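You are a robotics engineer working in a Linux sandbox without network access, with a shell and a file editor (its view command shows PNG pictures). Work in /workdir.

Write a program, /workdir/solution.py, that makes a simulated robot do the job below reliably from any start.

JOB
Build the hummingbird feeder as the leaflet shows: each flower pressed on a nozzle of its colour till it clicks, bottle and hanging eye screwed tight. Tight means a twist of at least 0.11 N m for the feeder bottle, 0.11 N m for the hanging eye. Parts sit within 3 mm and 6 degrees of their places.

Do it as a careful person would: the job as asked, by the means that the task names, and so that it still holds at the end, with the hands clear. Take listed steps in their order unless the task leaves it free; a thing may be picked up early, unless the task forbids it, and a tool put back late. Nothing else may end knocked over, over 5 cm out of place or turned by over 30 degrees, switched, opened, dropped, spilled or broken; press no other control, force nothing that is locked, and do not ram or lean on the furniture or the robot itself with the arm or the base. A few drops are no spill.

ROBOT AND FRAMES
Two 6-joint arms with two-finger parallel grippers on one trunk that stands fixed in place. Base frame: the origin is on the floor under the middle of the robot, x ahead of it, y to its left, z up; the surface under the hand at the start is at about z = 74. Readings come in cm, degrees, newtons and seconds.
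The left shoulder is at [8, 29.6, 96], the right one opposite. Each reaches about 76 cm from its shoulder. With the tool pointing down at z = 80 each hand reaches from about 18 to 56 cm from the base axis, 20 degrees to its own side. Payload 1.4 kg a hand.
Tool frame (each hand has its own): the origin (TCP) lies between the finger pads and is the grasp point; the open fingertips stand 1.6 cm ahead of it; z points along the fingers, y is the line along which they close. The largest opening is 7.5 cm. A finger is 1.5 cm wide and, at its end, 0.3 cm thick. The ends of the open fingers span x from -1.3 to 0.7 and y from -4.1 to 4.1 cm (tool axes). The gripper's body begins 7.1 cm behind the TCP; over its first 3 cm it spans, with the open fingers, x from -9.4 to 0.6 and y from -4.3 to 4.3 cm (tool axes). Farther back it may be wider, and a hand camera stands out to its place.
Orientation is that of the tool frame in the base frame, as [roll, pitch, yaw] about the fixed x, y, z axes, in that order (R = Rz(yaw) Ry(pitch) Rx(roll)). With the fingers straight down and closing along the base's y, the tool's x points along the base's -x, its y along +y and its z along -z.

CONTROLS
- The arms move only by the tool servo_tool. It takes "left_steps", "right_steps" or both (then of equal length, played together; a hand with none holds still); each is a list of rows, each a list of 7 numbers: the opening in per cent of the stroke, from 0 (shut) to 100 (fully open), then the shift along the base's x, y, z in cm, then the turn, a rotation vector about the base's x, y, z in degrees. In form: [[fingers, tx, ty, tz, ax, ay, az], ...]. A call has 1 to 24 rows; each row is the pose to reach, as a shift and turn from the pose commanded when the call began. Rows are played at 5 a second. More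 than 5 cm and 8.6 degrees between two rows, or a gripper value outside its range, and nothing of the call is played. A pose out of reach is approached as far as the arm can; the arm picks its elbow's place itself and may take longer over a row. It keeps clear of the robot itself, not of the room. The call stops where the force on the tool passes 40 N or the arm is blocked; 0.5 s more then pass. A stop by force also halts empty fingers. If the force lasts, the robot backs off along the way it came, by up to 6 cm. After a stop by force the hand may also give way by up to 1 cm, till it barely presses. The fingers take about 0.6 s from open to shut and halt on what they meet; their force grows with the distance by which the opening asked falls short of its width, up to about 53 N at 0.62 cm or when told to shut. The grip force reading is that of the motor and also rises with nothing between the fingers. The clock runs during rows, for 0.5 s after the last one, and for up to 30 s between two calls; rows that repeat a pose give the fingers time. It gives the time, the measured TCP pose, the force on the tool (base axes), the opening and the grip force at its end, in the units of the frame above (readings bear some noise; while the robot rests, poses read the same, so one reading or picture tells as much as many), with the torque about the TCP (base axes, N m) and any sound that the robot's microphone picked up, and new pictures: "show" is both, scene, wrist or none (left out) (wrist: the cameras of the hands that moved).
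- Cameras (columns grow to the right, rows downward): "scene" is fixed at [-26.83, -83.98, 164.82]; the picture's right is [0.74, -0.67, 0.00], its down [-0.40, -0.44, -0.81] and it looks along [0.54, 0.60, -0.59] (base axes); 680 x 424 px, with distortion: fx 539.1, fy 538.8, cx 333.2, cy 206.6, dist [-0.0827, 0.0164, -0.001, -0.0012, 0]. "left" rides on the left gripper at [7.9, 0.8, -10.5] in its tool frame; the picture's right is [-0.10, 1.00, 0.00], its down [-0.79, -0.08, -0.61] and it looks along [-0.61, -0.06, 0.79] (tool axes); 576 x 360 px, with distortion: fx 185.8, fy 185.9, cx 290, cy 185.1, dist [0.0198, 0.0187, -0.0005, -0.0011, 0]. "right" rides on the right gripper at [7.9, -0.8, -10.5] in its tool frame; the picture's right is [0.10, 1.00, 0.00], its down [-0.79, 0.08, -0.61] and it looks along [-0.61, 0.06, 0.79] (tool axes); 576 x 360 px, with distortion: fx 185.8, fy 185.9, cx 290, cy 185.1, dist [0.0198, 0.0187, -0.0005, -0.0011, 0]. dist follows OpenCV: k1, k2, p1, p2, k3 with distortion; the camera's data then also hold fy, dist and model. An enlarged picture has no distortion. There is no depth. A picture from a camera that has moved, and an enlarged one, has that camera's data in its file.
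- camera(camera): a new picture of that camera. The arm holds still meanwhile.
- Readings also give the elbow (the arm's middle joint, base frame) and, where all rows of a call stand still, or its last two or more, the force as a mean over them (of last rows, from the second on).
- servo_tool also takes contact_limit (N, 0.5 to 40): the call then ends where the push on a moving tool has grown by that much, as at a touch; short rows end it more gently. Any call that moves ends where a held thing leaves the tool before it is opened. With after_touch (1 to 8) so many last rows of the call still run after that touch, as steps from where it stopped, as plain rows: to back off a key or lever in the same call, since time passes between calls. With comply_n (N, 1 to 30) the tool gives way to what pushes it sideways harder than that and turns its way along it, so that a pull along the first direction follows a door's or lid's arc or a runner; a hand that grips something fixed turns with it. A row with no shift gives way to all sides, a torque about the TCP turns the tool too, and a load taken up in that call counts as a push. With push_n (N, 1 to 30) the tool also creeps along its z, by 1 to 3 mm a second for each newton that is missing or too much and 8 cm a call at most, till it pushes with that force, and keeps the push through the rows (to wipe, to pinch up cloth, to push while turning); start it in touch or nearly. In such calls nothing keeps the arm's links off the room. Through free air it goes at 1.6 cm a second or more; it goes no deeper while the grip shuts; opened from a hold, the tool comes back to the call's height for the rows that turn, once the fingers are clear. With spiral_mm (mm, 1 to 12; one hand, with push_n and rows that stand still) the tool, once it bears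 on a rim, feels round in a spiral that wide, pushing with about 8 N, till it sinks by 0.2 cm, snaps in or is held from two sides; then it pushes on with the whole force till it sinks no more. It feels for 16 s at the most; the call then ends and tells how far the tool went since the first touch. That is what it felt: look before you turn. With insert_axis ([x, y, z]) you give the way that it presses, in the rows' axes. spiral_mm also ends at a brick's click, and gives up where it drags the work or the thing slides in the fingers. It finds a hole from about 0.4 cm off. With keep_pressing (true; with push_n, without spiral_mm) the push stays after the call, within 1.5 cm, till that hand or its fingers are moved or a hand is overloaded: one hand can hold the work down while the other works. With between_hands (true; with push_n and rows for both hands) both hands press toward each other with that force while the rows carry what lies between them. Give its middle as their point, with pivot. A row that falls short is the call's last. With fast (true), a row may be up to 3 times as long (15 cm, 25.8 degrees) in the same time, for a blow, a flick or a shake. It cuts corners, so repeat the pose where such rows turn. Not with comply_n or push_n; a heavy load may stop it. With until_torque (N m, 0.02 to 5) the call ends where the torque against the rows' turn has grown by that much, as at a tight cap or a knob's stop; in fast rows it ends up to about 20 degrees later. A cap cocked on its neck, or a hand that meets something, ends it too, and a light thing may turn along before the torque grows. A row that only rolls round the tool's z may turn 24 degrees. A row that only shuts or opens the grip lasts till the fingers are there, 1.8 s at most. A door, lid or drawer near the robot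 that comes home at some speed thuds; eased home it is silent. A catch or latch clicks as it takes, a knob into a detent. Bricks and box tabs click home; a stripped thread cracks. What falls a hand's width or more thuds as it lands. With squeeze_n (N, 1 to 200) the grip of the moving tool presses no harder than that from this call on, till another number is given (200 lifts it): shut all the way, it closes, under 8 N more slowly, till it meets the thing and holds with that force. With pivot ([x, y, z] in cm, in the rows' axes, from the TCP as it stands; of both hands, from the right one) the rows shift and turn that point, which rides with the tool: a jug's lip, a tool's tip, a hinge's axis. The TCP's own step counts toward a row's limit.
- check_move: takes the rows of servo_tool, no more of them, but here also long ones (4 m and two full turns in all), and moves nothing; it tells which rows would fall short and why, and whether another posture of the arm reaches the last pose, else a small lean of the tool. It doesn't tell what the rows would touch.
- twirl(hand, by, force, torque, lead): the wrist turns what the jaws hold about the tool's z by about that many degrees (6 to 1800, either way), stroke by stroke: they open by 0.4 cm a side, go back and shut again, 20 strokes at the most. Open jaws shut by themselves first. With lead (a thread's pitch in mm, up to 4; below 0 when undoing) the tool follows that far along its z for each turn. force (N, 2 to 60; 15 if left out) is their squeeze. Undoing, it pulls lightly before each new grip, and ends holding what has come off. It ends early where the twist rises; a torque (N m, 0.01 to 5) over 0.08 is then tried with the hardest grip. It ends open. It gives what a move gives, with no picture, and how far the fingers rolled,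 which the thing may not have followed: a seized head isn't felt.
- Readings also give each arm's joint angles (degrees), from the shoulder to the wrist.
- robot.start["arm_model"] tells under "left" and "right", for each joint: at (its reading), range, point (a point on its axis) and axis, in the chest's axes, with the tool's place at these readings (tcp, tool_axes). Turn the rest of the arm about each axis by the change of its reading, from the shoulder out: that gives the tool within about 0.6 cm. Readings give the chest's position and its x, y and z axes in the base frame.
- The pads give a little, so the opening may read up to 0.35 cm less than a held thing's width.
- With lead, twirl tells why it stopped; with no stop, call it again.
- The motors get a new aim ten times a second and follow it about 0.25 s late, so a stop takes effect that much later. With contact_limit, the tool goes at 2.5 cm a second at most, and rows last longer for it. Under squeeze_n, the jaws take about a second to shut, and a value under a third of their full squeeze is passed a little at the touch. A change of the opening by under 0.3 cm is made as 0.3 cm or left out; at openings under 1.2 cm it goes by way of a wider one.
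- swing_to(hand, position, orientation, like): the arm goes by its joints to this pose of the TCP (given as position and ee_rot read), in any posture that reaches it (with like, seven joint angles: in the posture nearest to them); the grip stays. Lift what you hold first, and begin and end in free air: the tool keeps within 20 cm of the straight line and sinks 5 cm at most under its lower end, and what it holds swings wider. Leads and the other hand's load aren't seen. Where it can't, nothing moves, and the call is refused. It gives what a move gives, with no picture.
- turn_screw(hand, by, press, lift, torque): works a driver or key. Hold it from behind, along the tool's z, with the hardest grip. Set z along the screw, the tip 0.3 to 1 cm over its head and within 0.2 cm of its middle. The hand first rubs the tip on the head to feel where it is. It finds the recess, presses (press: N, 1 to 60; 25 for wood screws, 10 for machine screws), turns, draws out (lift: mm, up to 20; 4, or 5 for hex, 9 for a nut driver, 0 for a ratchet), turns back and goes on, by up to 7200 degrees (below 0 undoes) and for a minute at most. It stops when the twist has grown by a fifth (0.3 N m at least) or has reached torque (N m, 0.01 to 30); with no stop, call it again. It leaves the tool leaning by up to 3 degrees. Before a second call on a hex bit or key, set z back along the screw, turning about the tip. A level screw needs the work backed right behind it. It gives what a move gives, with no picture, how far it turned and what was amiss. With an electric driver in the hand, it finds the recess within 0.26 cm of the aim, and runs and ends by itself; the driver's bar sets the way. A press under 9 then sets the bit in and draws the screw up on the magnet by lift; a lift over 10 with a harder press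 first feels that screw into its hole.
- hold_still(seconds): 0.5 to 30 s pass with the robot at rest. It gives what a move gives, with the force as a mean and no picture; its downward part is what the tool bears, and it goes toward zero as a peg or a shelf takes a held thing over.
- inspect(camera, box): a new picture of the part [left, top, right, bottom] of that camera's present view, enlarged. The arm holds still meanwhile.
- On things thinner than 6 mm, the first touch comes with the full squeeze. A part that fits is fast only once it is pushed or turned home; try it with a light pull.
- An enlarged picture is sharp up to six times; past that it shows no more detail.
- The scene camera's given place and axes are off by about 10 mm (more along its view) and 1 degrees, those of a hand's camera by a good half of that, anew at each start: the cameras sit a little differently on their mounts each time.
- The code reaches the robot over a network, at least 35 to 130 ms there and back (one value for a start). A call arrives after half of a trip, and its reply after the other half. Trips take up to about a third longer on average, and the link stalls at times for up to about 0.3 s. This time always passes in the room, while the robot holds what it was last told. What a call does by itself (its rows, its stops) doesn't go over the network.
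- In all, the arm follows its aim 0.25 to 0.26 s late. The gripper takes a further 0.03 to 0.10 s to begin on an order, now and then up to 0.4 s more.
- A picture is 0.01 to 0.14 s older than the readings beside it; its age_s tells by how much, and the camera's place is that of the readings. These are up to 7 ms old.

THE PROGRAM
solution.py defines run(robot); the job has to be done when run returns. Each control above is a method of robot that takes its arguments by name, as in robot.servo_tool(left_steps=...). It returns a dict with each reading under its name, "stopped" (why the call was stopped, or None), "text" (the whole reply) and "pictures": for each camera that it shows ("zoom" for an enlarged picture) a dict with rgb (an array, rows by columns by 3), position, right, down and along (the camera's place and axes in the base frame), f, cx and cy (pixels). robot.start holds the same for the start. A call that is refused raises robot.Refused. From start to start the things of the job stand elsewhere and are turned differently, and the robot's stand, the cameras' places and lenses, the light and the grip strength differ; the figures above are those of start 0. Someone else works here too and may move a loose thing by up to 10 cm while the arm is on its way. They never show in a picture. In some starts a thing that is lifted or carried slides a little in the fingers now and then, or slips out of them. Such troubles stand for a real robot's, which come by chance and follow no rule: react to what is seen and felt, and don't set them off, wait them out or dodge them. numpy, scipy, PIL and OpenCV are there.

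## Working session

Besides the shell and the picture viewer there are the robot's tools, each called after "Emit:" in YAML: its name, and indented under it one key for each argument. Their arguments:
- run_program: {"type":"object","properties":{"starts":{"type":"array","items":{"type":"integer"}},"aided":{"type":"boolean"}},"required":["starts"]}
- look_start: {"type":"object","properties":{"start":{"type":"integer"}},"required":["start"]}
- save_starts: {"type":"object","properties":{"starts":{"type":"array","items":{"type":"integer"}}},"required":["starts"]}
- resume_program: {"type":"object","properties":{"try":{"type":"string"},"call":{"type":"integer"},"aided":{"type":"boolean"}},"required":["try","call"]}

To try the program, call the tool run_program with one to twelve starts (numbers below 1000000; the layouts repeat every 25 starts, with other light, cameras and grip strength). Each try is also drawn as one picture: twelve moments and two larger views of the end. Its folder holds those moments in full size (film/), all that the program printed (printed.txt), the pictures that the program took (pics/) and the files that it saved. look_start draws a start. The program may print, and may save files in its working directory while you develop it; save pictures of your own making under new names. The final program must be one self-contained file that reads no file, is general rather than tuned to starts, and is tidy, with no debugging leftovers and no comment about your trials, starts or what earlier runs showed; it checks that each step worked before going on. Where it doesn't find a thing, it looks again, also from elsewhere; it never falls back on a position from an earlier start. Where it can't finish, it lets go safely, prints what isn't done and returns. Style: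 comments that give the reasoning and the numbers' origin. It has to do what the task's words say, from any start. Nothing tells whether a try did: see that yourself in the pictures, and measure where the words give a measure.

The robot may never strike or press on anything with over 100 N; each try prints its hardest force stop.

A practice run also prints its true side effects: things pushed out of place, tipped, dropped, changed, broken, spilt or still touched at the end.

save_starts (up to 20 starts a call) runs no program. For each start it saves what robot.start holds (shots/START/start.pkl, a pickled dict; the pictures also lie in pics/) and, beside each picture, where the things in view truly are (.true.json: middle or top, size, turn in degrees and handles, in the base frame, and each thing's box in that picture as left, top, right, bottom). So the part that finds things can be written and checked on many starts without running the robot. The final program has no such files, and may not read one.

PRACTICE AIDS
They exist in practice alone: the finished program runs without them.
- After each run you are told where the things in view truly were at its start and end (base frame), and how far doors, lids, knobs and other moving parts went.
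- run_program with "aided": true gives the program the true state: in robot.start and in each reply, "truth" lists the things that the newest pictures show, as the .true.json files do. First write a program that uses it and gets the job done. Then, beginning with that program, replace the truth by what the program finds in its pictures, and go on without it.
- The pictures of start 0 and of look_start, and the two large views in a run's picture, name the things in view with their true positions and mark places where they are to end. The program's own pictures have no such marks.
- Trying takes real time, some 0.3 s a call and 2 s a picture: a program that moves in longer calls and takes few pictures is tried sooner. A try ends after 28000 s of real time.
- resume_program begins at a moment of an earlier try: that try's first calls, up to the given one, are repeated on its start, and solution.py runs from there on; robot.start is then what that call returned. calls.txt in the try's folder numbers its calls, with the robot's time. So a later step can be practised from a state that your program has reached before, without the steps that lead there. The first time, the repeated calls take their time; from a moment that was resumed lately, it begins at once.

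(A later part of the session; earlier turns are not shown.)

```bash
cd /workdir; cat src/10_geometry.py src/20_shapes.py
```

```text
import contextlib
import itertools

import cv2
import numpy as np
from scipy import ndimage
from scipy.spatial import ConvexHull
from scipy.spatial.transform import Rotation

TABLE_Z = 74.0
UP = np.array([0.0, 0.0, 1.0])


class Trouble(Exception):
    """A step did not work; the text says what was seen or felt."""


# ---------------------------------------------------------------- geometry
# Lengths are in cm, angles in degrees; a pose is a 4 x 4 matrix.

def rot(vector):
    return cv2.Rodrigues(np.radians(np.asarray(vector, float)))[0]


def rotvec(R):
    return np.degrees(Rotation.from_matrix(R).as_rotvec())


def rx(angle):
    return rot([angle, 0, 0])


def ry(angle):
    return rot([0, angle, 0])


def rz(angle):
    return rot([0, 0, angle])


def pose(place=(0, 0, 0), R=np.eye(3)):
    T = np.eye(4)
    T[:3, :3], T[:3, 3] = R, place
    return T


def inverse(T):
    return pose(-T[:3, :3].T @ T[:3, 3], T[:3, :3].T)


def apply(T, points):
    return np.asarray(points, float) @ T[:3, :3].T + T[:3, 3]


def shifted(T, shift):
    return pose(T[:3, 3] + shift, T[:3, :3])


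def nudged(T, change, about=(0, 0, 0)):
    """T shifted by change[:3] and turned by change[3:] round its own point `about`."""
    R = rot(change[3:]) @ T[:3, :3]
    return pose(apply(T, about) + change[:3] - R @ about, R)


def change_between(A, B, about=(0, 0, 0)):
    """The change for which nudged(A, change, about) is B."""
    return np.r_[apply(B, about) - apply(A, about), rotvec(B[:3, :3] @ A[:3, :3].T)]


def length(vector):
    return np.linalg.norm(vector, axis=-1)


def unit(vector):
    return vector / (length(vector)[..., None] + 1e-12)


def heading(vector):
    return np.degrees(np.arctan2(vector[1], vector[0]))


def angle_between(a, b):
    return np.degrees(np.arccos(np.clip(unit(a) @ unit(b), -1, 1)))


def turn_onto(a, b):
    """The shortest rotation that takes direction a to direction b."""
    return rot(unit(np.cross(a, b)) * angle_between(a, b))


def wrapped(angle, period=360):
    return (angle + period / 2) % period - period / 2


def grid(*axes):
    return np.stack(np.meshgrid(*axes, indexing='ij'), -1).reshape(-1, len(axes))


def circle(radius, z, count):
    t = np.arange(count) * 2 * np.pi / count
    return np.c_[radius * np.cos(t), radius * np.sin(t), np.full(count, z)]


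def slopes(function, x, step=0.01):
    """The Jacobian of function at x, with the elements of x along the last axis."""
    here = function(x)
    return np.stack([(function(x + step * e) - here) / step for e in np.eye(len(x))], -1)


# -------------------------------------------------------------- kinematics
# Link lengths and joint ranges are those of robot.start["arm_model"]. The six joints are
# counted as yaw, shoulder, elbow, wrist pitch, wrist side and roll.

SIDE = {'left': 1, 'right': -1}
UPPER_ARM, FOREARM, WRIST_LINK = 26.4, np.array([24.5, 0, 6.0]), 7.4
WRIST_TO_TCP = np.array([4.4, 0, 16.63])
STRAIGHT_ELBOW = np.degrees(np.arctan2(FOREARM[2], FOREARM[0]))
# Near straight, the elbow gains almost no reach and has to move far for every millimetre.
JOINT_LOW = np.array([-110, -88, STRAIGHT_ELBOW + 14, -88, -88, -118])
JOINT_HIGH = np.array([110, 118, 175, 88, 88, 118])
DOWN = np.diag([-1.0, 1.0, -1.0])


def arm_foot(side):
    """The point of the arm's yaw axis at the shoulder's height."""
    return np.array([6.0, 30.0 * SIDE[side], 96.0])


def skeleton(side, q):
    """The places of shoulder, elbow and both wrist joints, and the tool's pose."""
    R = rz(q[0])
    shoulder = arm_foot(side) + 2 * R[:, 0]
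    elbow = shoulder + R @ ry(q[1]) @ UP * UPPER_ARM
    pitch = elbow + R @ ry(q[1] + q[2] - 90) @ FOREARM
    R = R @ ry(q[1] + q[2] + q[3] - 180)
    wrist = pitch - WRIST_LINK * R[:, 2]
    R = R @ rx(q[4]) @ rz(q[5]) @ DOWN
    return np.array([shoulder, elbow, pitch, wrist]), pose(wrist + R @ WRIST_TO_TCP, R)


def forward(side, q):
    return skeleton(side, q)[1]


def joints_for(side, T):
    """The joint angles for a tool pose; beyond its reach the arm comes out straight."""
    wrist = apply(T, -WRIST_TO_TCP) - arm_foot(side)
    yaw = heading(wrist)
    M = rz(-yaw) @ T[:3, :3] @ DOWN
    lean, roll = np.arctan2(M[0, 2], M[2, 2]), np.arctan2(M[1, 0], M[1, 1])
    out = np.hypot(wrist[0], wrist[1]) - 2 + WRIST_LINK * np.sin(lean)
    up = wrist[2] + WRIST_LINK * np.cos(lean)
    fore = length(FOREARM)
    bend = np.arccos(np.clip((out ** 2 + up ** 2 - UPPER_ARM ** 2 - fore ** 2) / (2 * UPPER_ARM * fore), -1, 1))
    shoulder = np.arctan2(out, up) - np.arctan2(fore * np.sin(bend), UPPER_ARM + fore * np.cos(bend))
    shoulder, bend, lean, aside, roll = np.degrees([shoulder, bend, lean, np.arcsin(np.clip(-M[1, 2], -1, 1)), roll])
    elbow = bend + STRAIGHT_ELBOW
    return np.array([yaw, shoulder, elbow, lean + 180 - shoulder - elbow, aside, roll])


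def leeway(q):
    """How far the joint nearest to an end of its range is from that end; the elbow counts half."""
    return (np.minimum(q - JOINT_LOW, JOINT_HIGH - q) * [1, 1, 0.5, 1, 1, 1]).min()


def hand_axes(azimuth, tilt=0):
    """Tool axes with the fingers closing level, tilted from straight down towards `azimuth`.

    The hand's camera is on the side opposite to `azimuth`, so a positive tilt lowers it.
    """
    return rz(azimuth) @ ry(-tilt) @ DOWN


# ------------------------------------------------------------------ shapes

GROUND, RED, YELLOW, WHITE, GREEN, DARK_GREEN, PINK, ORANGE, BROWN, DARK, UNKNOWN = range(11)
# How each colour differs from the grey table in the three channels of View.tints.
TINT = np.array([[0, 0, 0], [.5, .25, 0], [.1, .42, .1], [.01, .02, .19], [-.24, .02, -.08],
                 [-.32, .02, -.3], [.06, .02, .13], [.38, .35, 0], [.15, .17, -.04], [0, 0, -.15], [0, 0, 0]])


class Lathe:
    """A solid of revolution, given by its (radius, height) profile."""

    def __init__(self, colour, profile, T=np.eye(4)):
        self.colour, self.profile, self.T, self.back = colour, np.array(profile, float), T, inverse(T)
        r, z = self.profile.T
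        self.middle = apply(T, [0, 0, (z.min() + z.max()) / 2])
        self.radius = np.hypot(r.max(), np.ptp(z) / 2) + 0.01

    def cast(self, origin, rays):
        """The distance along each ray to the surface (infinite where it misses), and the normal there."""
        o, d = apply(self.back, origin), rays @ self.T[:3, :3]
        (r0, z0), (dr, dz) = self.profile[:-1].T, np.diff(self.profile, axis=0).T
        flat = np.abs(dz) < 1e-6
        slope = dr / np.where(flat, 1, dz)
        e, g = r0 + slope * (o[2] - z0), slope * d[:, 2:]
        dd, od, oo = (d[:, :2] ** 2).sum(1)[:, None], (d[:, :2] @ o[:2])[:, None], o[:2] @ o[:2]
        a, b, c = dd - g * g, od - e * g, oo - e * e
        best = np.full(a.shape, np.inf)
        with np.errstate(all='ignore'):
            root = np.sqrt(b * b - a * c)
            for t in ((-b - root) / a, (-b + root) / a):
                t = np.where(flat, (z0 - o[2]) / d[:, 2:], t)
                share = np.where(flat, (np.sqrt(oo + t * (2 * od + t * dd)) - r0) / dr, (o[2] + t * d[:, 2:] - z0) / dz)
                best = np.where((share >= 0) & (share <= 1) & (t > 0), np.minimum(best, t), best)
        t, face = best.min(1), best.argmin(1)
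        out = unit((o + np.minimum(t, 1e3)[:, None] * d) * [1, 1, 0])
        normals = unit(out * dz[face, None] - UP * dr[face, None])
        return t, (normals * -np.sign((normals * d).sum(1, keepdims=True))) @ self.T[:3, :3].T

    def contours(self, origin, spacing):
        """Points and directions of all lines that may show as edges from `origin`."""
        o, points, directions = apply(self.back, origin), [], []
        for r, z in np.unique(self.profile[self.profile[:, 0] > 0.01].round(6), axis=0):
            ring = circle(r, z, int(np.clip(2 * np.pi * r / spacing, 12, 110)))
            points.append(ring)
            directions.append(np.cross(UP, ring) / r)
        for (r0, z0), (r1, z1) in zip(self.profile, self.profile[1:]):
            if abs(z1 - z0) < 0.15:
                continue
            cosine = (r0 + (r1 - r0) / (z1 - z0) * (o[2] - z0)) / max(length(o[:2]), 1e-6)
            for sign in (1, -1) if abs(cosine) < 1 else ():
                out = rz(heading(o) + sign * np.degrees(np.arccos(cosine)))[:, 0]
                line = along(out * r0 + UP * z0, out * r1 + UP * z1, spacing)
                points.append(line[0])
                directions.append(line[1])
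        return apply(self.T, np.vstack(points)), np.vstack(directions) @ self.T[:3, :3].T


class Block:
    """A convex solid, given by its corners."""

    def __init__(self, colour, corners):
        self.colour, self.corners = colour, np.array(corners, float)
        hull = ConvexHull(self.corners)
        self.planes = hull.equations
        self.edges = {tuple(sorted(np.delete(face, k))) for i, face in enumerate(hull.simplices) for k in range(3)
                      if self.planes[i, :3] @ self.planes[hull.neighbors[i, k], :3] < 0.9999}
        self.middle = self.corners.mean(0)
        self.radius = length(self.corners - self.middle).max()

    def cast(self, origin, rays):
        rate = rays @ self.planes[:, :3].T + 1e-12
        t = -(self.planes[:, :3] @ origin + self.planes[:, 3]) / rate
        entries = np.where(rate < 0, t, -np.inf)
        enter, leave = entries.max(1), np.where(rate > 0, t, np.inf).min(1)
        return np.where((enter < leave) & (enter > 0), enter, np.inf), self.planes[entries.argmax(1), :3]

    def contours(self, origin, spacing):
        lines = [along(*self.corners[list(edge)], spacing) for edge in sorted(self.edges)]
        return [np.vstack(part) for part in zip(*lines)]


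def along(a, b, spacing):
    """Evenly spaced points between a and b, each with the line's direction."""
    count = int(np.clip(length(b - a) / spacing, 1, 25))
    return a + ((np.arange(count) + 0.5) / count)[:, None] * (b - a), np.tile(unit(b - a), (count, 1))


def cast(bodies, origin, rays):
    """Distance, colour and tint of what each ray meets first among (solids, pose) bodies."""
    distance, colour, facing = np.full(len(rays), np.inf), np.full(len(rays), GROUND), np.ones(len(rays))
    for solids, T in bodies:
        o, d = apply(inverse(T), origin), rays @ T[:3, :3]
        for solid in solids:
            v = solid.middle - o
            near = np.flatnonzero(v @ v - np.maximum(d @ v, 0) ** 2 < solid.radius ** 2)
            if len(near):
                t, normals = solid.cast(o, d[near])
                nearer = t < distance[near]
                hit = near[nearer]
                distance[hit], colour[hit], facing[hit] = t[nearer], solid.colour, normals[nearer] @ T[2, :3]
    # Most light comes from above: an upright face gets about 60 % of what a level one gets.
    shade = np.where(np.isin(colour, (GROUND, DARK, PINK, GREEN, DARK_GREEN)), 0, np.clip(facing, 0, 1) - 1)
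    return distance, colour, TINT[colour] + np.outer(shade, [0, 0, 0.14])


def cylinder(colour, r, z0, z1, T=np.eye(4)):
    return Lathe(colour, [(0, z0), (r, z0), (r, z1), (0, z1)], T)


def rod(a, b, r):
    return cylinder(UNKNOWN, r, -r / 2, length(b - a) + r / 2, pose(a, turn_onto(UP, b - a)))


class Part:
    """One kind of part: what it looks like and what room it takes.

    Its frame has z along its axis and the origin in the middle of its foot as it sits in the
    feeder. `bulk` lists (radius, bottom, top) of cylinders that enclose it, and `period` is the
    turn about its axis after which it looks the same (0 for a round part).
    """

    def __init__(self, name, colour, solids, bulk, period=0):
        self.name, self.colour, self.solids, self.bulk, self.period = name, colour, solids, np.array(bulk), period
        self.radius, self.height = self.bulk[:, 0].max(), self.bulk[:, 2].max()
        r, z0, z1 = self.bulk.T
        self.middle = UP * np.average((z0 + z1) / 2, weights=r * (z1 - z0))
        self.skin = np.vstack([circle(r, z, int(6 + 3 * r)) for r, z0, z1 in bulk
                               for z in np.linspace(z0, z1, int(2 + (z1 - z0) / 2))])


def flower_part(name, colour):
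    arc = np.radians(np.linspace(-86, 86, 9))
    petal = np.array([(0, 0, 1.46)] + [(.915 + .74 * np.cos(t), .74 * np.sin(t), z) for t in arc for z in (1.58, 2.03)])
    solids = [cylinder(colour, .9, 0, 1.46), cylinder(ORANGE, .355, 1.46, 1.85)]
    solids += [Block(colour, petal @ rz(72 * k).T) for k in range(5)]
    return Part(name, colour, solids, [(.9, 0, 1.46), (1.65, 1.46, 2.03)], 72)


def nozzle_place(k):
    """Where nozzle k stands on the cover; even ones are yellow, odd ones white."""
    return rz(60 * k) @ [4.795, 0, 0] + UP * .4


# The sizes of the kit's parts, measured in enlarged pictures.
PERCH = [(8.42 + .2 * np.cos(t), 1.25 + .2 * np.sin(t)) for t in np.linspace(0, 2 * np.pi, 9)]
NOZZLE = [(1.13, 0), (.39, 0), (.39, .67), (.25, .86), (0, .86)]
BASIN = Part('basin', RED,
             [Lathe(RED, [(6.33, 2.62), (5.93, 2.62), (4.5, .38), (1.6, .38), (1.6, 5.42), (0, 5.42)]), Lathe(RED, PERCH),
              Lathe(GROUND, [(4.8, 0), (6.32, 2.61)])],  # from outside the bowl looks as grey as the table
             [(8.65, 0, 1.45), (6.35, 0, 2.6), (1.6, 0, 5.42)])
COVER = Part('cover', RED,
             [Lathe(RED, [(1.77, 0), (6.45, 0), (6.45, .28), (2.23, .28), (2.23, 1.72), (1.77, 1.72), (1.77, 0)]),
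              *[Lathe((YELLOW, WHITE)[k % 2], NOZZLE, pose(nozzle_place(k))) for k in range(6)]],
             [(6.45, 0, .4), (2.25, 0, 1.75)], 120)
YELLOW_FLOWER, WHITE_FLOWER = flower_part('yellow flower', YELLOW), flower_part('white flower', WHITE)
BOTTLE = Part('bottle', PINK,
              [cylinder(WHITE, 2.21, 0, 1.42), cylinder(WHITE, .41, 12, 16.6),
               Lathe(PINK, [(1.8, 1.42), (2.81, 3.2), (2.81, 10.4), (1.2, 12), (0, 12)])],
              [(2.25, 0, 2.3), (2.8, 2.3, 11), (2, 11, 12), (.4, 12, 16.6)])
HOOD = Part('hood', RED, [Lathe(RED, [(0, 1.8), (6.2, 0), (6.2, .2), (1.36, 2.1), (1.36, 3.33), (0, 3.33)])],
            [(6.2, 0, .7), (4.8, 0, 1.4), (3, 0, 2), (1.35, 0, 3.36)])
CUP = Part('ant cup', GREEN,
           [Lathe(GREEN, [(0, 0), (2.23, 0), (2.23, 1.88), (1.9, 1.88)]), Lathe(GREEN, [(.78, 1.9), (.44, 1.9)]),
            Lathe(DARK_GREEN, [(1.9, 1.88), (1.9, .3), (.78, .3), (.78, 1.9)]), Lathe(DARK_GREEN, [(.44, 1.9), (.44, 0)])],
           [(2.23, 0, 1.95)])
RING = [(.7, -.39), (1.4, -.39), (1.4, .39), (.7, .39), (.7, -.39)]
EYE = Part('hanging eye', WHITE,
           [Lathe(WHITE, [(.39, 0), (1.2, 0), (1.2, 1.04), (.93, 1.48), (0, 1.48)]), Lathe(DARK, [(0, 0), (.39, 0)]),
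            Lathe(WHITE, RING, pose([0, 0, 2.67], ry(90)))],
           [(1.3, 0, 3.99)], 180)
# Not part of the kit: a dish with a white ball in it, to be left alone and not taken for a white part.
BALL = [(1.67 * np.sin(t), 2.3 - 1.67 * np.cos(t)) for t in np.linspace(0, np.pi, 9)]
DISH = Part('dish', BROWN, [Lathe(BROWN, [(1.8, 0), (3, 1.2), (3.55, 2.8), (3.3, 2.8), (2.7, 1.3), (0, .5)]), Lathe(WHITE, BALL)],
            [(3.7, 0, 4)])

# Cuts through a finger in the tool frame, as its own camera shows it: z, thickness, x of the
# back edge. The front face is flat.
FINGER_CUTS = np.array([(1.52, .27, -.7), (-.5, .62, -2.32), (-1.24, .75, -2.75), (-3.3, 1.62, -3.97), (-5.6, 3.3, -9)])
FINGER_FRONT = .46
PALM = Block(UNKNOWN, grid([-9.4, .6], [-4.6, 4.6], [-14, -7.1]))
CAMERA_PLACE = np.array([7.9, 0, -10.5])
# The plate that carries both arms, measured in the scene picture.
PLATFORM = Block(UNKNOWN, grid([-8, 17.8], [-43.5, 43.5], [82, 87.5]))


def finger_corners(cuts, gap, sign):
    return [(x, sign * (gap / 2 + y), z) for z, thick, back in cuts
            for x, y in ((FINGER_FRONT, 0), (FINGER_FRONT, thick), (back, 0), (back, .3 * thick))]


def finger_solids(gap):
    return [Block(colour, finger_corners(FINGER_CUTS[rows], gap, sign)) for sign in (1, -1)
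            for colour, rows in ((DARK, slice(0, 3)), (DARK, slice(2, 4)), (UNKNOWN, slice(3, 5)))]


def finger_points(gap):
    z = [-5.6, -4.4, -3.3, -2.2, -1.24, -.5, .2, .9, 1.52]
    cuts = np.array([np.interp(z, FINGER_CUTS[::-1, 0], column[::-1]) for column in FINGER_CUTS.T]).T
    return np.vstack([finger_corners(cuts, gap, sign) for sign in (1, -1)])


# Balls (x, y, z, radius in the tool frame) that enclose palm, wrist, camera and camera stalk.
HAND_BALLS = np.array([(*p, 1.3) for p in grid(np.linspace(-8.3, -.5, 5), np.linspace(-3.4, 3.4, 5), [-8.3, -10.3, -12.3])]
                      + [(-4.4, 0, z, 3.6) for z in (-14, -16.6)]
                      + [(*CAMERA_PLACE + [0, y, 0], 1.7) for y in (-.8, .8)]
                      + [(x, 0, -12, 1.2) for x in (1.5, 3.5, 5.5)])
```

```bash
cd /workdir; cat src/30_vision.py src/35_search.py src/40_beliefs.py
```

```text
# ------------------------------------------------------------------ vision

def picture_pose(picture):
    """The pose of the camera as it was read when the picture was taken."""
    u, _, v = np.linalg.svd(np.array([picture['right'], picture['down'], picture['along']]).T)
    return pose(picture['position'], u @ v)


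class View:
    """A picture, with the lens and the believed pose T of the camera that took it."""

    def __init__(self, picture, camera):
        self.camera, self.T = camera, camera.pose()
        self.size = np.array(picture['rgb'].shape[1::-1])
        self.focal = np.array([picture['f'], picture.get('fy', picture['f'])])
        self.centre = np.array([picture['cx'], picture['cy']])
        self.lens = picture.get('dist', np.zeros(5))
        self.rgb = cv2.GaussianBlur(picture['rgb'].astype(np.float32), (0, 0), 0.7)
        # Redness, yellowness and log brightness: steps in them do not depend on how bright the light is.
        r, g, b = cv2.split(self.rgb)
        total = r + g + b + 12
        tints = np.dstack([(r - g) / total, ((r + g) / 2 - b) / total, 0.3 * np.log(total)])
        self.tints = cv2.GaussianBlur(tints, (0, 0), 0.7)

    @property
    def place(self):
        return self.T[:3, 3]

    def distort(self, xy):
        k1, k2, p1, p2, k3 = self.lens
        x, y = xy[..., 0], xy[..., 1]
        r = np.minimum(x * x + y * y, 4)
        gain = 1 + r * (k1 + r * (k2 + r * k3))
        return np.stack([x * gain + 2 * p1 * x * y + p2 * (r + 2 * x * x),
                         y * gain + p1 * (r + 2 * y * y) + 2 * p2 * x * y], -1)

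    def pixels(self, points):
        seen = (np.asarray(points, float) - self.place) @ self.T[:3, :3]
        return self.distort(seen[..., :2] / np.maximum(seen[..., 2:], 1e-3)) * self.focal + self.centre

    def rays(self, pixels):
        aim = np.clip((np.asarray(pixels, float) - self.centre) / self.focal, -3, 3)
        xy = aim
        for _ in range(8):
            xy = xy + 0.85 * (aim - self.distort(xy))
        return unit(np.concatenate([xy, np.ones_like(xy[..., :1])], -1) @ self.T[:3, :3].T)

    def at_height(self, pixels, z):
        rays = self.rays(pixels)
        return self.place + rays * (z - self.place[2]) / np.minimum(rays[..., 2:], -1e-3)

    def shows(self, pixels, margin=3):
        return ((pixels > margin) & (pixels < self.size - 1 - margin)).all(-1)

    def scale(self, point):
        """Pixels per cm at a point."""
        return self.focal[0] / max((point - self.place) @ self.T[:3, 2], 1)


def sample(image, pixels):
    return cv2.remap(image, pixels.astype(np.float32), None, cv2.INTER_LINEAR, borderMode=cv2.BORDER_REPLICATE)


class Outline:
    """Points of a body at which the picture should change from one known colour to another."""

    def __init__(self, view, solids, T, others, spacing=4):
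        self.view = view
        scale = view.scale(apply(T, solids[0].middle))
        lines = [s.contours(apply(inverse(T), view.place), spacing / scale) for s in solids if s.colour != UNKNOWN]
        local, directions = [np.vstack(part) for part in zip(*lines)]
        points = apply(T, local)
        pixels = view.pixels(points)
        keep = view.shows(pixels)
        local, directions, points, pixels = local[keep], directions[keep], points[keep], pixels[keep]
        normals = unit(view.pixels(points + 0.01 * directions @ T[:3, :3].T) - pixels)[:, ::-1] * [1, -1]
        rays, distance = unit(points - view.place), length(points - view.place)
        aside = view.rays(pixels + 0.25 * normals) - view.rays(pixels)
        both = cast([(solids, T), *others], view.place, unit(np.vstack([rays - aside, rays + aside])))
        depth, colour, tint = [a.reshape(2, len(rays), *a.shape[1:]) for a in both]
        step = tint[1] - tint[0]
        # In shade, white plastic and bare metal may be as grey as the table, or darker; even so, their rims mostly show.
        white = np.diff((colour == WHITE) * 1.0, axis=0)[0]
        faint = (white != 0) & (length(step) < 0.12)
        step[faint] = np.outer(white[faint], [0, 0, 0.12])
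        # A ray a quarter of a pixel inside a round outline meets the surface a little before it.
        in_sight = np.abs(depth.min(0) - distance) < max(0.35, 1.5 / np.sqrt(scale))
        keep = (length(step) > 0.085) & (colour != UNKNOWN).all(0) & in_sight
        self.local, self.normals, step = local[keep], normals[keep], step[keep]
        depth = np.minimum(depth[:, keep], 1e3)
        self.outward = np.where(np.abs(depth[1] - depth[0]) > 0.1, np.sign(depth[1] - depth[0]), 0)
        self.step = step / (step * step).sum(1, keepdims=True)
        # Sun and shadow can turn a step in brightness round, but not a step in colour.
        self.fickle = length(step[:, :2]) < 0.1
        self.trust = np.where((colour[0] == colour[1]) | faint, 0.4, 1.0)[keep]

    def __len__(self):
        return len(self.local)

    def rises(self, steps, rows=slice(None)):
        """Steps of tint across the points, as shares of the steps expected there."""
        rise = np.einsum('nsk,nk->ns', steps, self.step[rows])
        return np.where(self.fickle[rows, None], np.maximum(rise, -0.5 * rise), rise)

    def scores(self, pixels, width, rows):
        """How well the steps fit for each of many placings (points x placings x 2)."""
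        across = width * self.normals[rows, None]
        steps = sample(self.view.tints, pixels + across) - sample(self.view.tints, pixels - across)
        return np.average(np.tanh(self.rises(steps, rows) / 0.5), 0, self.trust[rows])

    def edges(self, pixels, reach):
        """The matching edge across each point, to a fraction of a pixel, and a weight for it."""
        s = np.arange(-reach - 1.5, reach + 1.6, 0.5)
        line = sample(self.view.tints, pixels[:, None] + s[:, None] * self.normals[:, None])
        rise = self.rises(line[:, 4:] - line[:, :-4])
        peak = (rise[:, 1:-1] >= rise[:, :-2]) & (rise[:, 1:-1] > rise[:, 2:])
        rise, s = rise[:, 1:-1], s[3:-3]
        merit = np.where(peak, np.tanh(rise / 0.3) * (1 - 0.5 * (s / (reach + 0.5)) ** 2), 0)
        best = merit.argmax(1)
        weight = np.where(merit.max(1) > 0, np.clip((rise[np.arange(len(best)), best] - 0.05) / 0.12, 0, 1), 0)
        # Blur mixes the plain colours evenly, so the edge's exact place is taken from those.
        offset, s = s[best], np.arange(-2, 2.1, 0.5)
        for _ in range(2):
            line = sample(self.view.rgb, pixels[:, None] + (offset[:, None] + s)[..., None] * self.normals[:, None])
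            rise = np.maximum(np.einsum('nsk,nk->ns', np.diff(line, axis=1), line[:, -1] - line[:, 0]), 0) ** 3 + 1e-9
            offset = offset + rise @ (s[1:] - 0.25) / rise.sum(1)
        return pixels + offset[:, None] * self.normals, weight


class Fit:
    """Where a body's outline best matches a picture, near the pose `expected`.

    `doubt` is the covariance of the change (see nudged) from that pose; `seen` is a pose that
    is already known to match roughly. The result is the change and its covariance, the share of
    the outline that lies on edges (`quality`) and how many standard deviations the change
    amounts to (`surprise`).
    """

    def __init__(self, view, solids, about, expected, doubt, others, seen=None):
        self.view, self.solids, self.about, self.expected, self.others = view, solids, about, expected, others
        self.doubt, self.change, self.quality, self.count, self.surprise = doubt, np.zeros(6), 0.0, 0, 0.0
        # The shapes are true to about 0.25 mm.
        self.tolerance = max(0.8, 0.025 * view.scale(apply(expected, about)))
        if seen is not None:
            self.change = change_between(expected, seen, about)
        if seen is not None or self.scan():
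            self.refine()

    @property
    def T(self):
        return nudged(self.expected, self.change, self.about)

    def outline(self, spacing=4):
        return Outline(self.view, self.solids, self.T, self.others, spacing)

    def misfit(self, outline, edges, change):
        pixels = self.view.pixels(apply(nudged(self.expected, change, self.about), outline.local))
        return ((pixels - edges) * outline.normals).sum(1)

    def scan(self):
        """Try changes on a grid within three standard deviations, finer each time."""
        outline = self.outline(5)
        if len(outline) < 10:
            return False
        rows = np.linspace(0, len(outline) - 1, min(len(outline), 90)).astype(int)
        root = np.linalg.cholesky(self.doubt)
        effect = slopes(lambda c: self.misfit(outline, 0, c), np.zeros(6)) @ root
        _, strength, axes = np.linalg.svd(effect / np.sqrt(len(outline)), full_matrices=False)
        best, span = np.zeros(6), 3 * strength
        while span.max() > 1.5:
            pitch = 1.2
            while np.prod(2 * (span // pitch) + 1) > 3000:
                pitch *= 1.1
            trials = best + grid(*[np.arange(-n, n + 1) * pitch for n in span // pitch]) / (strength + 1e-9)
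            changes = (trials @ axes) @ root.T
            turns = Rotation.from_rotvec(np.radians(changes[:, 3:])).as_matrix()
            arms = (outline.local[rows] - self.about) @ self.expected[:3, :3].T
            points = np.einsum('sij,nj->nsi', turns, arms) + changes[:, :3] + apply(self.expected, self.about)
            merit = outline.scores(self.view.pixels(points), max(1.5, 0.9 * pitch), rows) - 0.006 * (trials ** 2).sum(1)
            best, self.change = trials[merit.argmax()], changes[merit.argmax()]
            span = np.minimum(span, 1.2 * pitch)
        return True

    def refine(self):
        """Robust least squares on the edges. A seventh unknown lets all edges lie a little
        outside or inside the true outline, as blur and glare make them."""
        prior = np.zeros((7, 7))
        prior[:6, :6], prior[6, 6] = np.linalg.inv(self.doubt), 1 / (0.4 * self.tolerance) ** 2
        x = np.r_[self.change, 0]
        for reach in np.array([3.5, 2.5, 2, 2]) + self.tolerance - 0.8:
            outline = self.outline()
            if len(outline) < 10:
                return
            edges, weight = outline.edges(self.view.pixels(apply(self.T, outline.local)), reach)
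            J = np.c_[slopes(lambda c: self.misfit(outline, edges, c), x[:6]), outline.outward]
            for _ in range(3):
                misfit = self.misfit(outline, edges, x[:6]) + x[6] * outline.outward
                w = 0.5 * weight * outline.trust / (1 + (2 * misfit / reach) ** 2) ** 2 / self.tolerance ** 2
                H = J.T @ (J * w[:, None]) + prior
                x = x - np.linalg.solve(H, J.T @ (w * misfit) + prior @ x)
            self.change = x[:6]
        self.covariance, self.count = np.linalg.inv(H)[:6, :6], len(outline)
        self.quality = np.average((np.abs(misfit) < self.tolerance) & (weight > 0.3), weights=outline.trust)
        self.surprise = np.sqrt(self.change @ prior[:6, :6] @ self.change)


# ---------------------------------------------------------------- searching

CELL = 0.4
TABLE_CELLS = grid(np.arange(18, 82, CELL), np.arange(-62, 62, CELL), [TABLE_Z]).reshape(160, -1, 3)


def resting(tilt, height):
    """A part at rest on the table: the tilt of its axis and the height of its foot."""
    return pose([0, 0, TABLE_Z + height], ry(tilt))


# The ways in which parts come to rest, the most upright first. They follow from the shapes.
STANDING = resting(0, 0)
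FLOWER_RESTS = [STANDING, resting(71, .85), resting(180, 2.03)]
RESTS = {BASIN: [STANDING], COVER: [STANDING], HOOD: [STANDING], DISH: [STANDING],
         CUP: [STANDING, resting(90, 2.23), resting(180, 1.9)], YELLOW_FLOWER: FLOWER_RESTS, WHITE_FLOWER: FLOWER_RESTS,
         BOTTLE: [STANDING, resting(90, 2.81)], EYE: [STANDING, resting(86, 1.2) @ pose(R=rz(90)), resting(106, 1.45)]}
# The least sum of quality and likeness for a find; it lies between what a part scores and what
# other things score for it. A plain shape also fits on a richer one (the hood on the cover, the
# eye on a flower or the ball), so the rich ones are searched for first.
LEAST_SCORE = {BASIN: 1.48, COVER: 1.5, HOOD: 1.76, CUP: 1.35, YELLOW_FLOWER: 1.38, DISH: 1.12,
               BOTTLE: 1.38, WHITE_FLOWER: 1.15, EYE: 1.15}


def blobs(view, part, z):
    """Places at the height z where a view has a patch of the part's colour and size, best first."""
    places = TABLE_CELLS + (z - TABLE_Z) * UP
    pixels, tint = view.pixels(places), TINT[part.colour]
    size = min(part.radius, 6) / CELL
    colour = cv2.GaussianBlur(sample(view.tints, pixels) @ tint / (tint @ tint), (0, 0), 0.4 * size)
    # A patch stands out from two thirds of its surroundings; a sunbeam or the leaflet's edge does not.
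    around = [ndimage.shift(colour, step[:2], order=0, mode='nearest') for step in circle(1.9 * size, 0, 12)]
    merit = colour - np.sort(around, 0)[-4]
    peaks = (merit == cv2.dilate(merit, np.ones((7, 7)))) & view.shows(pixels) & (merit > 0.09)
    return places[peaks][np.argsort(-merit[peaks])]


def likeness(view, part, T, others, riders):
    """The correlation of the tints in and round a part with those that it should add to the picture.

    It is 0 if more than a quarter of the part is hidden or outside the picture.
    """
    corners, margin = view.pixels(apply(T, part.skin)), 0.8 * view.scale(T[:3, 3]) + 2
    pixels = grid(*np.linspace(corners.min(0) - margin, corners.max(0) + margin, 44).T)
    rays, shown = view.rays(pixels), view.shows(pixels, 0)
    distance, colour, tints = cast([(part.solids, T)] + [(solids, T @ U) for solids, U in riders], view.place, rays)
    other_distance, other_colour, behind = cast(others, view.place, rays)
    inside = colour != GROUND
    free = shown & ((other_distance > distance) | (other_colour == GROUND))
    around = shown & ~inside & (other_colour != UNKNOWN)
    if (free & inside).sum() <= 0.75 * inside.sum() or around.sum() < 10:
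        return 0.0
    seen, expected = sample(view.tints, pixels[None])[0] - behind, (tints - behind) * inside[:, None]
    seen = seen - np.median(seen[around], 0)
    seen[~inside, 2] = np.maximum(seen[~inside, 2], 0)  # a shadow beside the part does not speak against it
    weights = [1, 1, 0.7]  # sun and shadow make brightness less telling than colour
    return unit((seen[free] * weights).ravel()) @ unit((expected[free] * weights).ravel())


def sighting(view, part, rest, place, others, riders=(), sway=2):
    """(score, pose, rest) of a part that rests with its middle near a place, turned in any way.

    `riders` are the bodies that sit on the part, in its frame; `sway` is the doubt of its tilt.
    """
    def fit_near(T, doubt):
        return Fit(view, part.solids, part.middle, T, doubt, others + [(solids, T @ U) for solids, U in riders])

    period = part.period if abs(rest[2, 2]) > 0.99 else 360
    count = max(1, int(np.ceil(period / 40)))
    place = view.at_height(view.pixels(place), apply(rest, part.middle)[2])
    # A camera that is two degrees off misjudges the distance of a place on the table by 5 %.
    doubt = np.diag([0.2 + 0.1 * max(2 * part.radius, part.height)] * 3 + [sway, sway, 1 + period / count / 4]) ** 2
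    doubt[:3, :3] += np.outer(place - view.place, place - view.place) * 0.05 ** 2
    turns = [pose(R=rz(period * k / count)) @ rest for k in range(count)]
    best = max((fit_near(shifted(T, place - apply(T, part.middle)), doubt) for T in turns), key=lambda fit: fit.quality)
    best = max(best, fit_near(best.T, doubt / 4), key=lambda fit: fit.quality)
    return best.quality + likeness(view, part, best.T, others, riders), best.T, rest


# ----------------------------------------------------------------- beliefs

class Beliefs:
    """One Kalman filter over the errors of arms and cameras and the poses of all parts.

    Its nodes (Scene, Arm, Lens, Thing) each own some of its numbers, and give pose(x) in the
    base frame for any value x of all of them.
    """

    def __init__(self):
        self.x, self.P = np.zeros(0), np.zeros((0, 0))

    def add(self, deviation, mean=0.0):
        own = np.arange(len(deviation)) + len(self.x)
        self.x, self.P = np.r_[self.x, np.zeros(len(own)) + mean], np.pad(self.P, (0, len(own)))
        self.P[own, own] = np.square(deviation)
        return own

    def fade(self, own, keep, covariance):
        """Keep a share of what is known about some numbers, and add new doubt to them."""
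        self.x[own] *= keep
        self.P[own] *= keep
        self.P[:, own] *= keep
        self.P[np.ix_(own, own)] += covariance

    def doubt(self, node, observer, about):
        """How each number moves `node` as seen from `observer`, and the covariance of that."""
        used = np.unique(np.r_[node.numbers(), observer.numbers()])
        here, there = node.pose(), observer.pose()

        def apparent(values):
            x = self.x.copy()
            x[used] = values
            return change_between(here, there @ inverse(observer.pose(x)) @ node.pose(x), about)

        effect = np.zeros((6, len(self.x)))
        effect[:, used] = slopes(apparent, self.x[used])
        return effect, effect @ self.P @ effect.T

    def weigh(self, effect, surprise, noise):
        """Take in a measurement that is off its expected value by `surprise`."""
        gain = self.P @ effect.T @ np.linalg.inv(effect @ self.P @ effect.T + noise)
        self.x = self.x + gain @ surprise
        self.P = self.P - gain @ effect @ self.P

    def learn(self, effect, fit):
        """Take in a Fit, which has already weighed its picture against the doubt."""
        gain = self.P @ effect.T @ np.linalg.inv(fit.doubt)
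        self.x = self.x + gain @ fit.change
        self.P = self.P - gain @ (fit.doubt - fit.covariance) @ gain.T
        self.P = (self.P + self.P.T) / 2


class Node:
    """A pose T in the frame of a parent node (or the base frame), with six numbers for its error."""

    about = np.zeros(3)

    def __init__(self, beliefs, parent, T, deviation):
        self.beliefs, self.parent, self.T = beliefs, parent, T
        self.own = beliefs.add(deviation)

    def numbers(self):
        return self.own if self.parent is None else np.r_[self.own, self.parent.numbers()]

    def local(self, x=None):
        return nudged(self.T, (self.beliefs.x if x is None else x)[self.own], self.about)

    def pose(self, x=None):
        return self.local(x) if self.parent is None else self.parent.pose(x) @ self.local(x)

    @property
    def place(self):
        return self.pose()[:3, 3]


class Camera(Node):
    def __init__(self, beliefs, name, arm, T, shift, turn):
        super().__init__(beliefs, arm, T, [shift] * 3 + [turn] * 3)
        self.name = name


class Thing(Node):
    """A part on the table (no parent), in a hand (an Arm) or on the feeder (another Thing)."""

    def __init__(self, beliefs, part):
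        super().__init__(beliefs, None, np.eye(4), np.zeros(6))
        self.part, self.name, self.about = part, part.name, part.middle
        # `rests` are the ways in which it may be resting when it is searched for. Only things
        # whose shape and turn are well known are `tracked`, that is, measured in every picture.
        self.found, self.rests, self.tracked = False, RESTS[part][-1:] if part in (BOTTLE, EYE) else [STANDING], part is not DISH

    @property
    def known(self):
        return self.found and (not isinstance(self.parent, Thing) or self.parent.known)

    @property
    def middle(self):
        return apply(self.pose(), self.about)

    def carriers(self):
        """The things and the arm that this one rests on, nearest first."""
        above = self.parent.carriers() if isinstance(self.parent, Thing) else []
        return [] if self.parent is None else [self.parent] + above

    def put(self, parent, T, deviation):
        """Believe the thing at T in its parent's frame, forgetting where it was before."""
        self.found, self.parent, self.T = True, parent, T
        self.beliefs.fade(self.own, 0, self.covariance(deviation))

    def lose(self):
        """It is somewhere else, and may have fallen over."""
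        self.put(None, self.pose(), np.zeros(6))
        self.found, self.rests = False, RESTS[self.part]

    def unsettle(self, deviation):
        self.beliefs.fade(self.own, 1, self.covariance(deviation))

    def covariance(self, deviation):
        keep = np.eye(6)
        if not self.part.period:
            keep[3:, 3:] -= np.outer(self.T[:3, 2], self.T[:3, 2])
        return keep @ np.diag(np.square(deviation)) @ keep


def on_table(shift, turn, upright=True):
    """The deviations of a thing that rests on the table: it slides and spins, and rocks if it lies."""
    return [shift, shift, 0.02, 0.15, 0.15, turn] if upright else [shift, shift, 0.05, 1.5, 1.5, turn]
```

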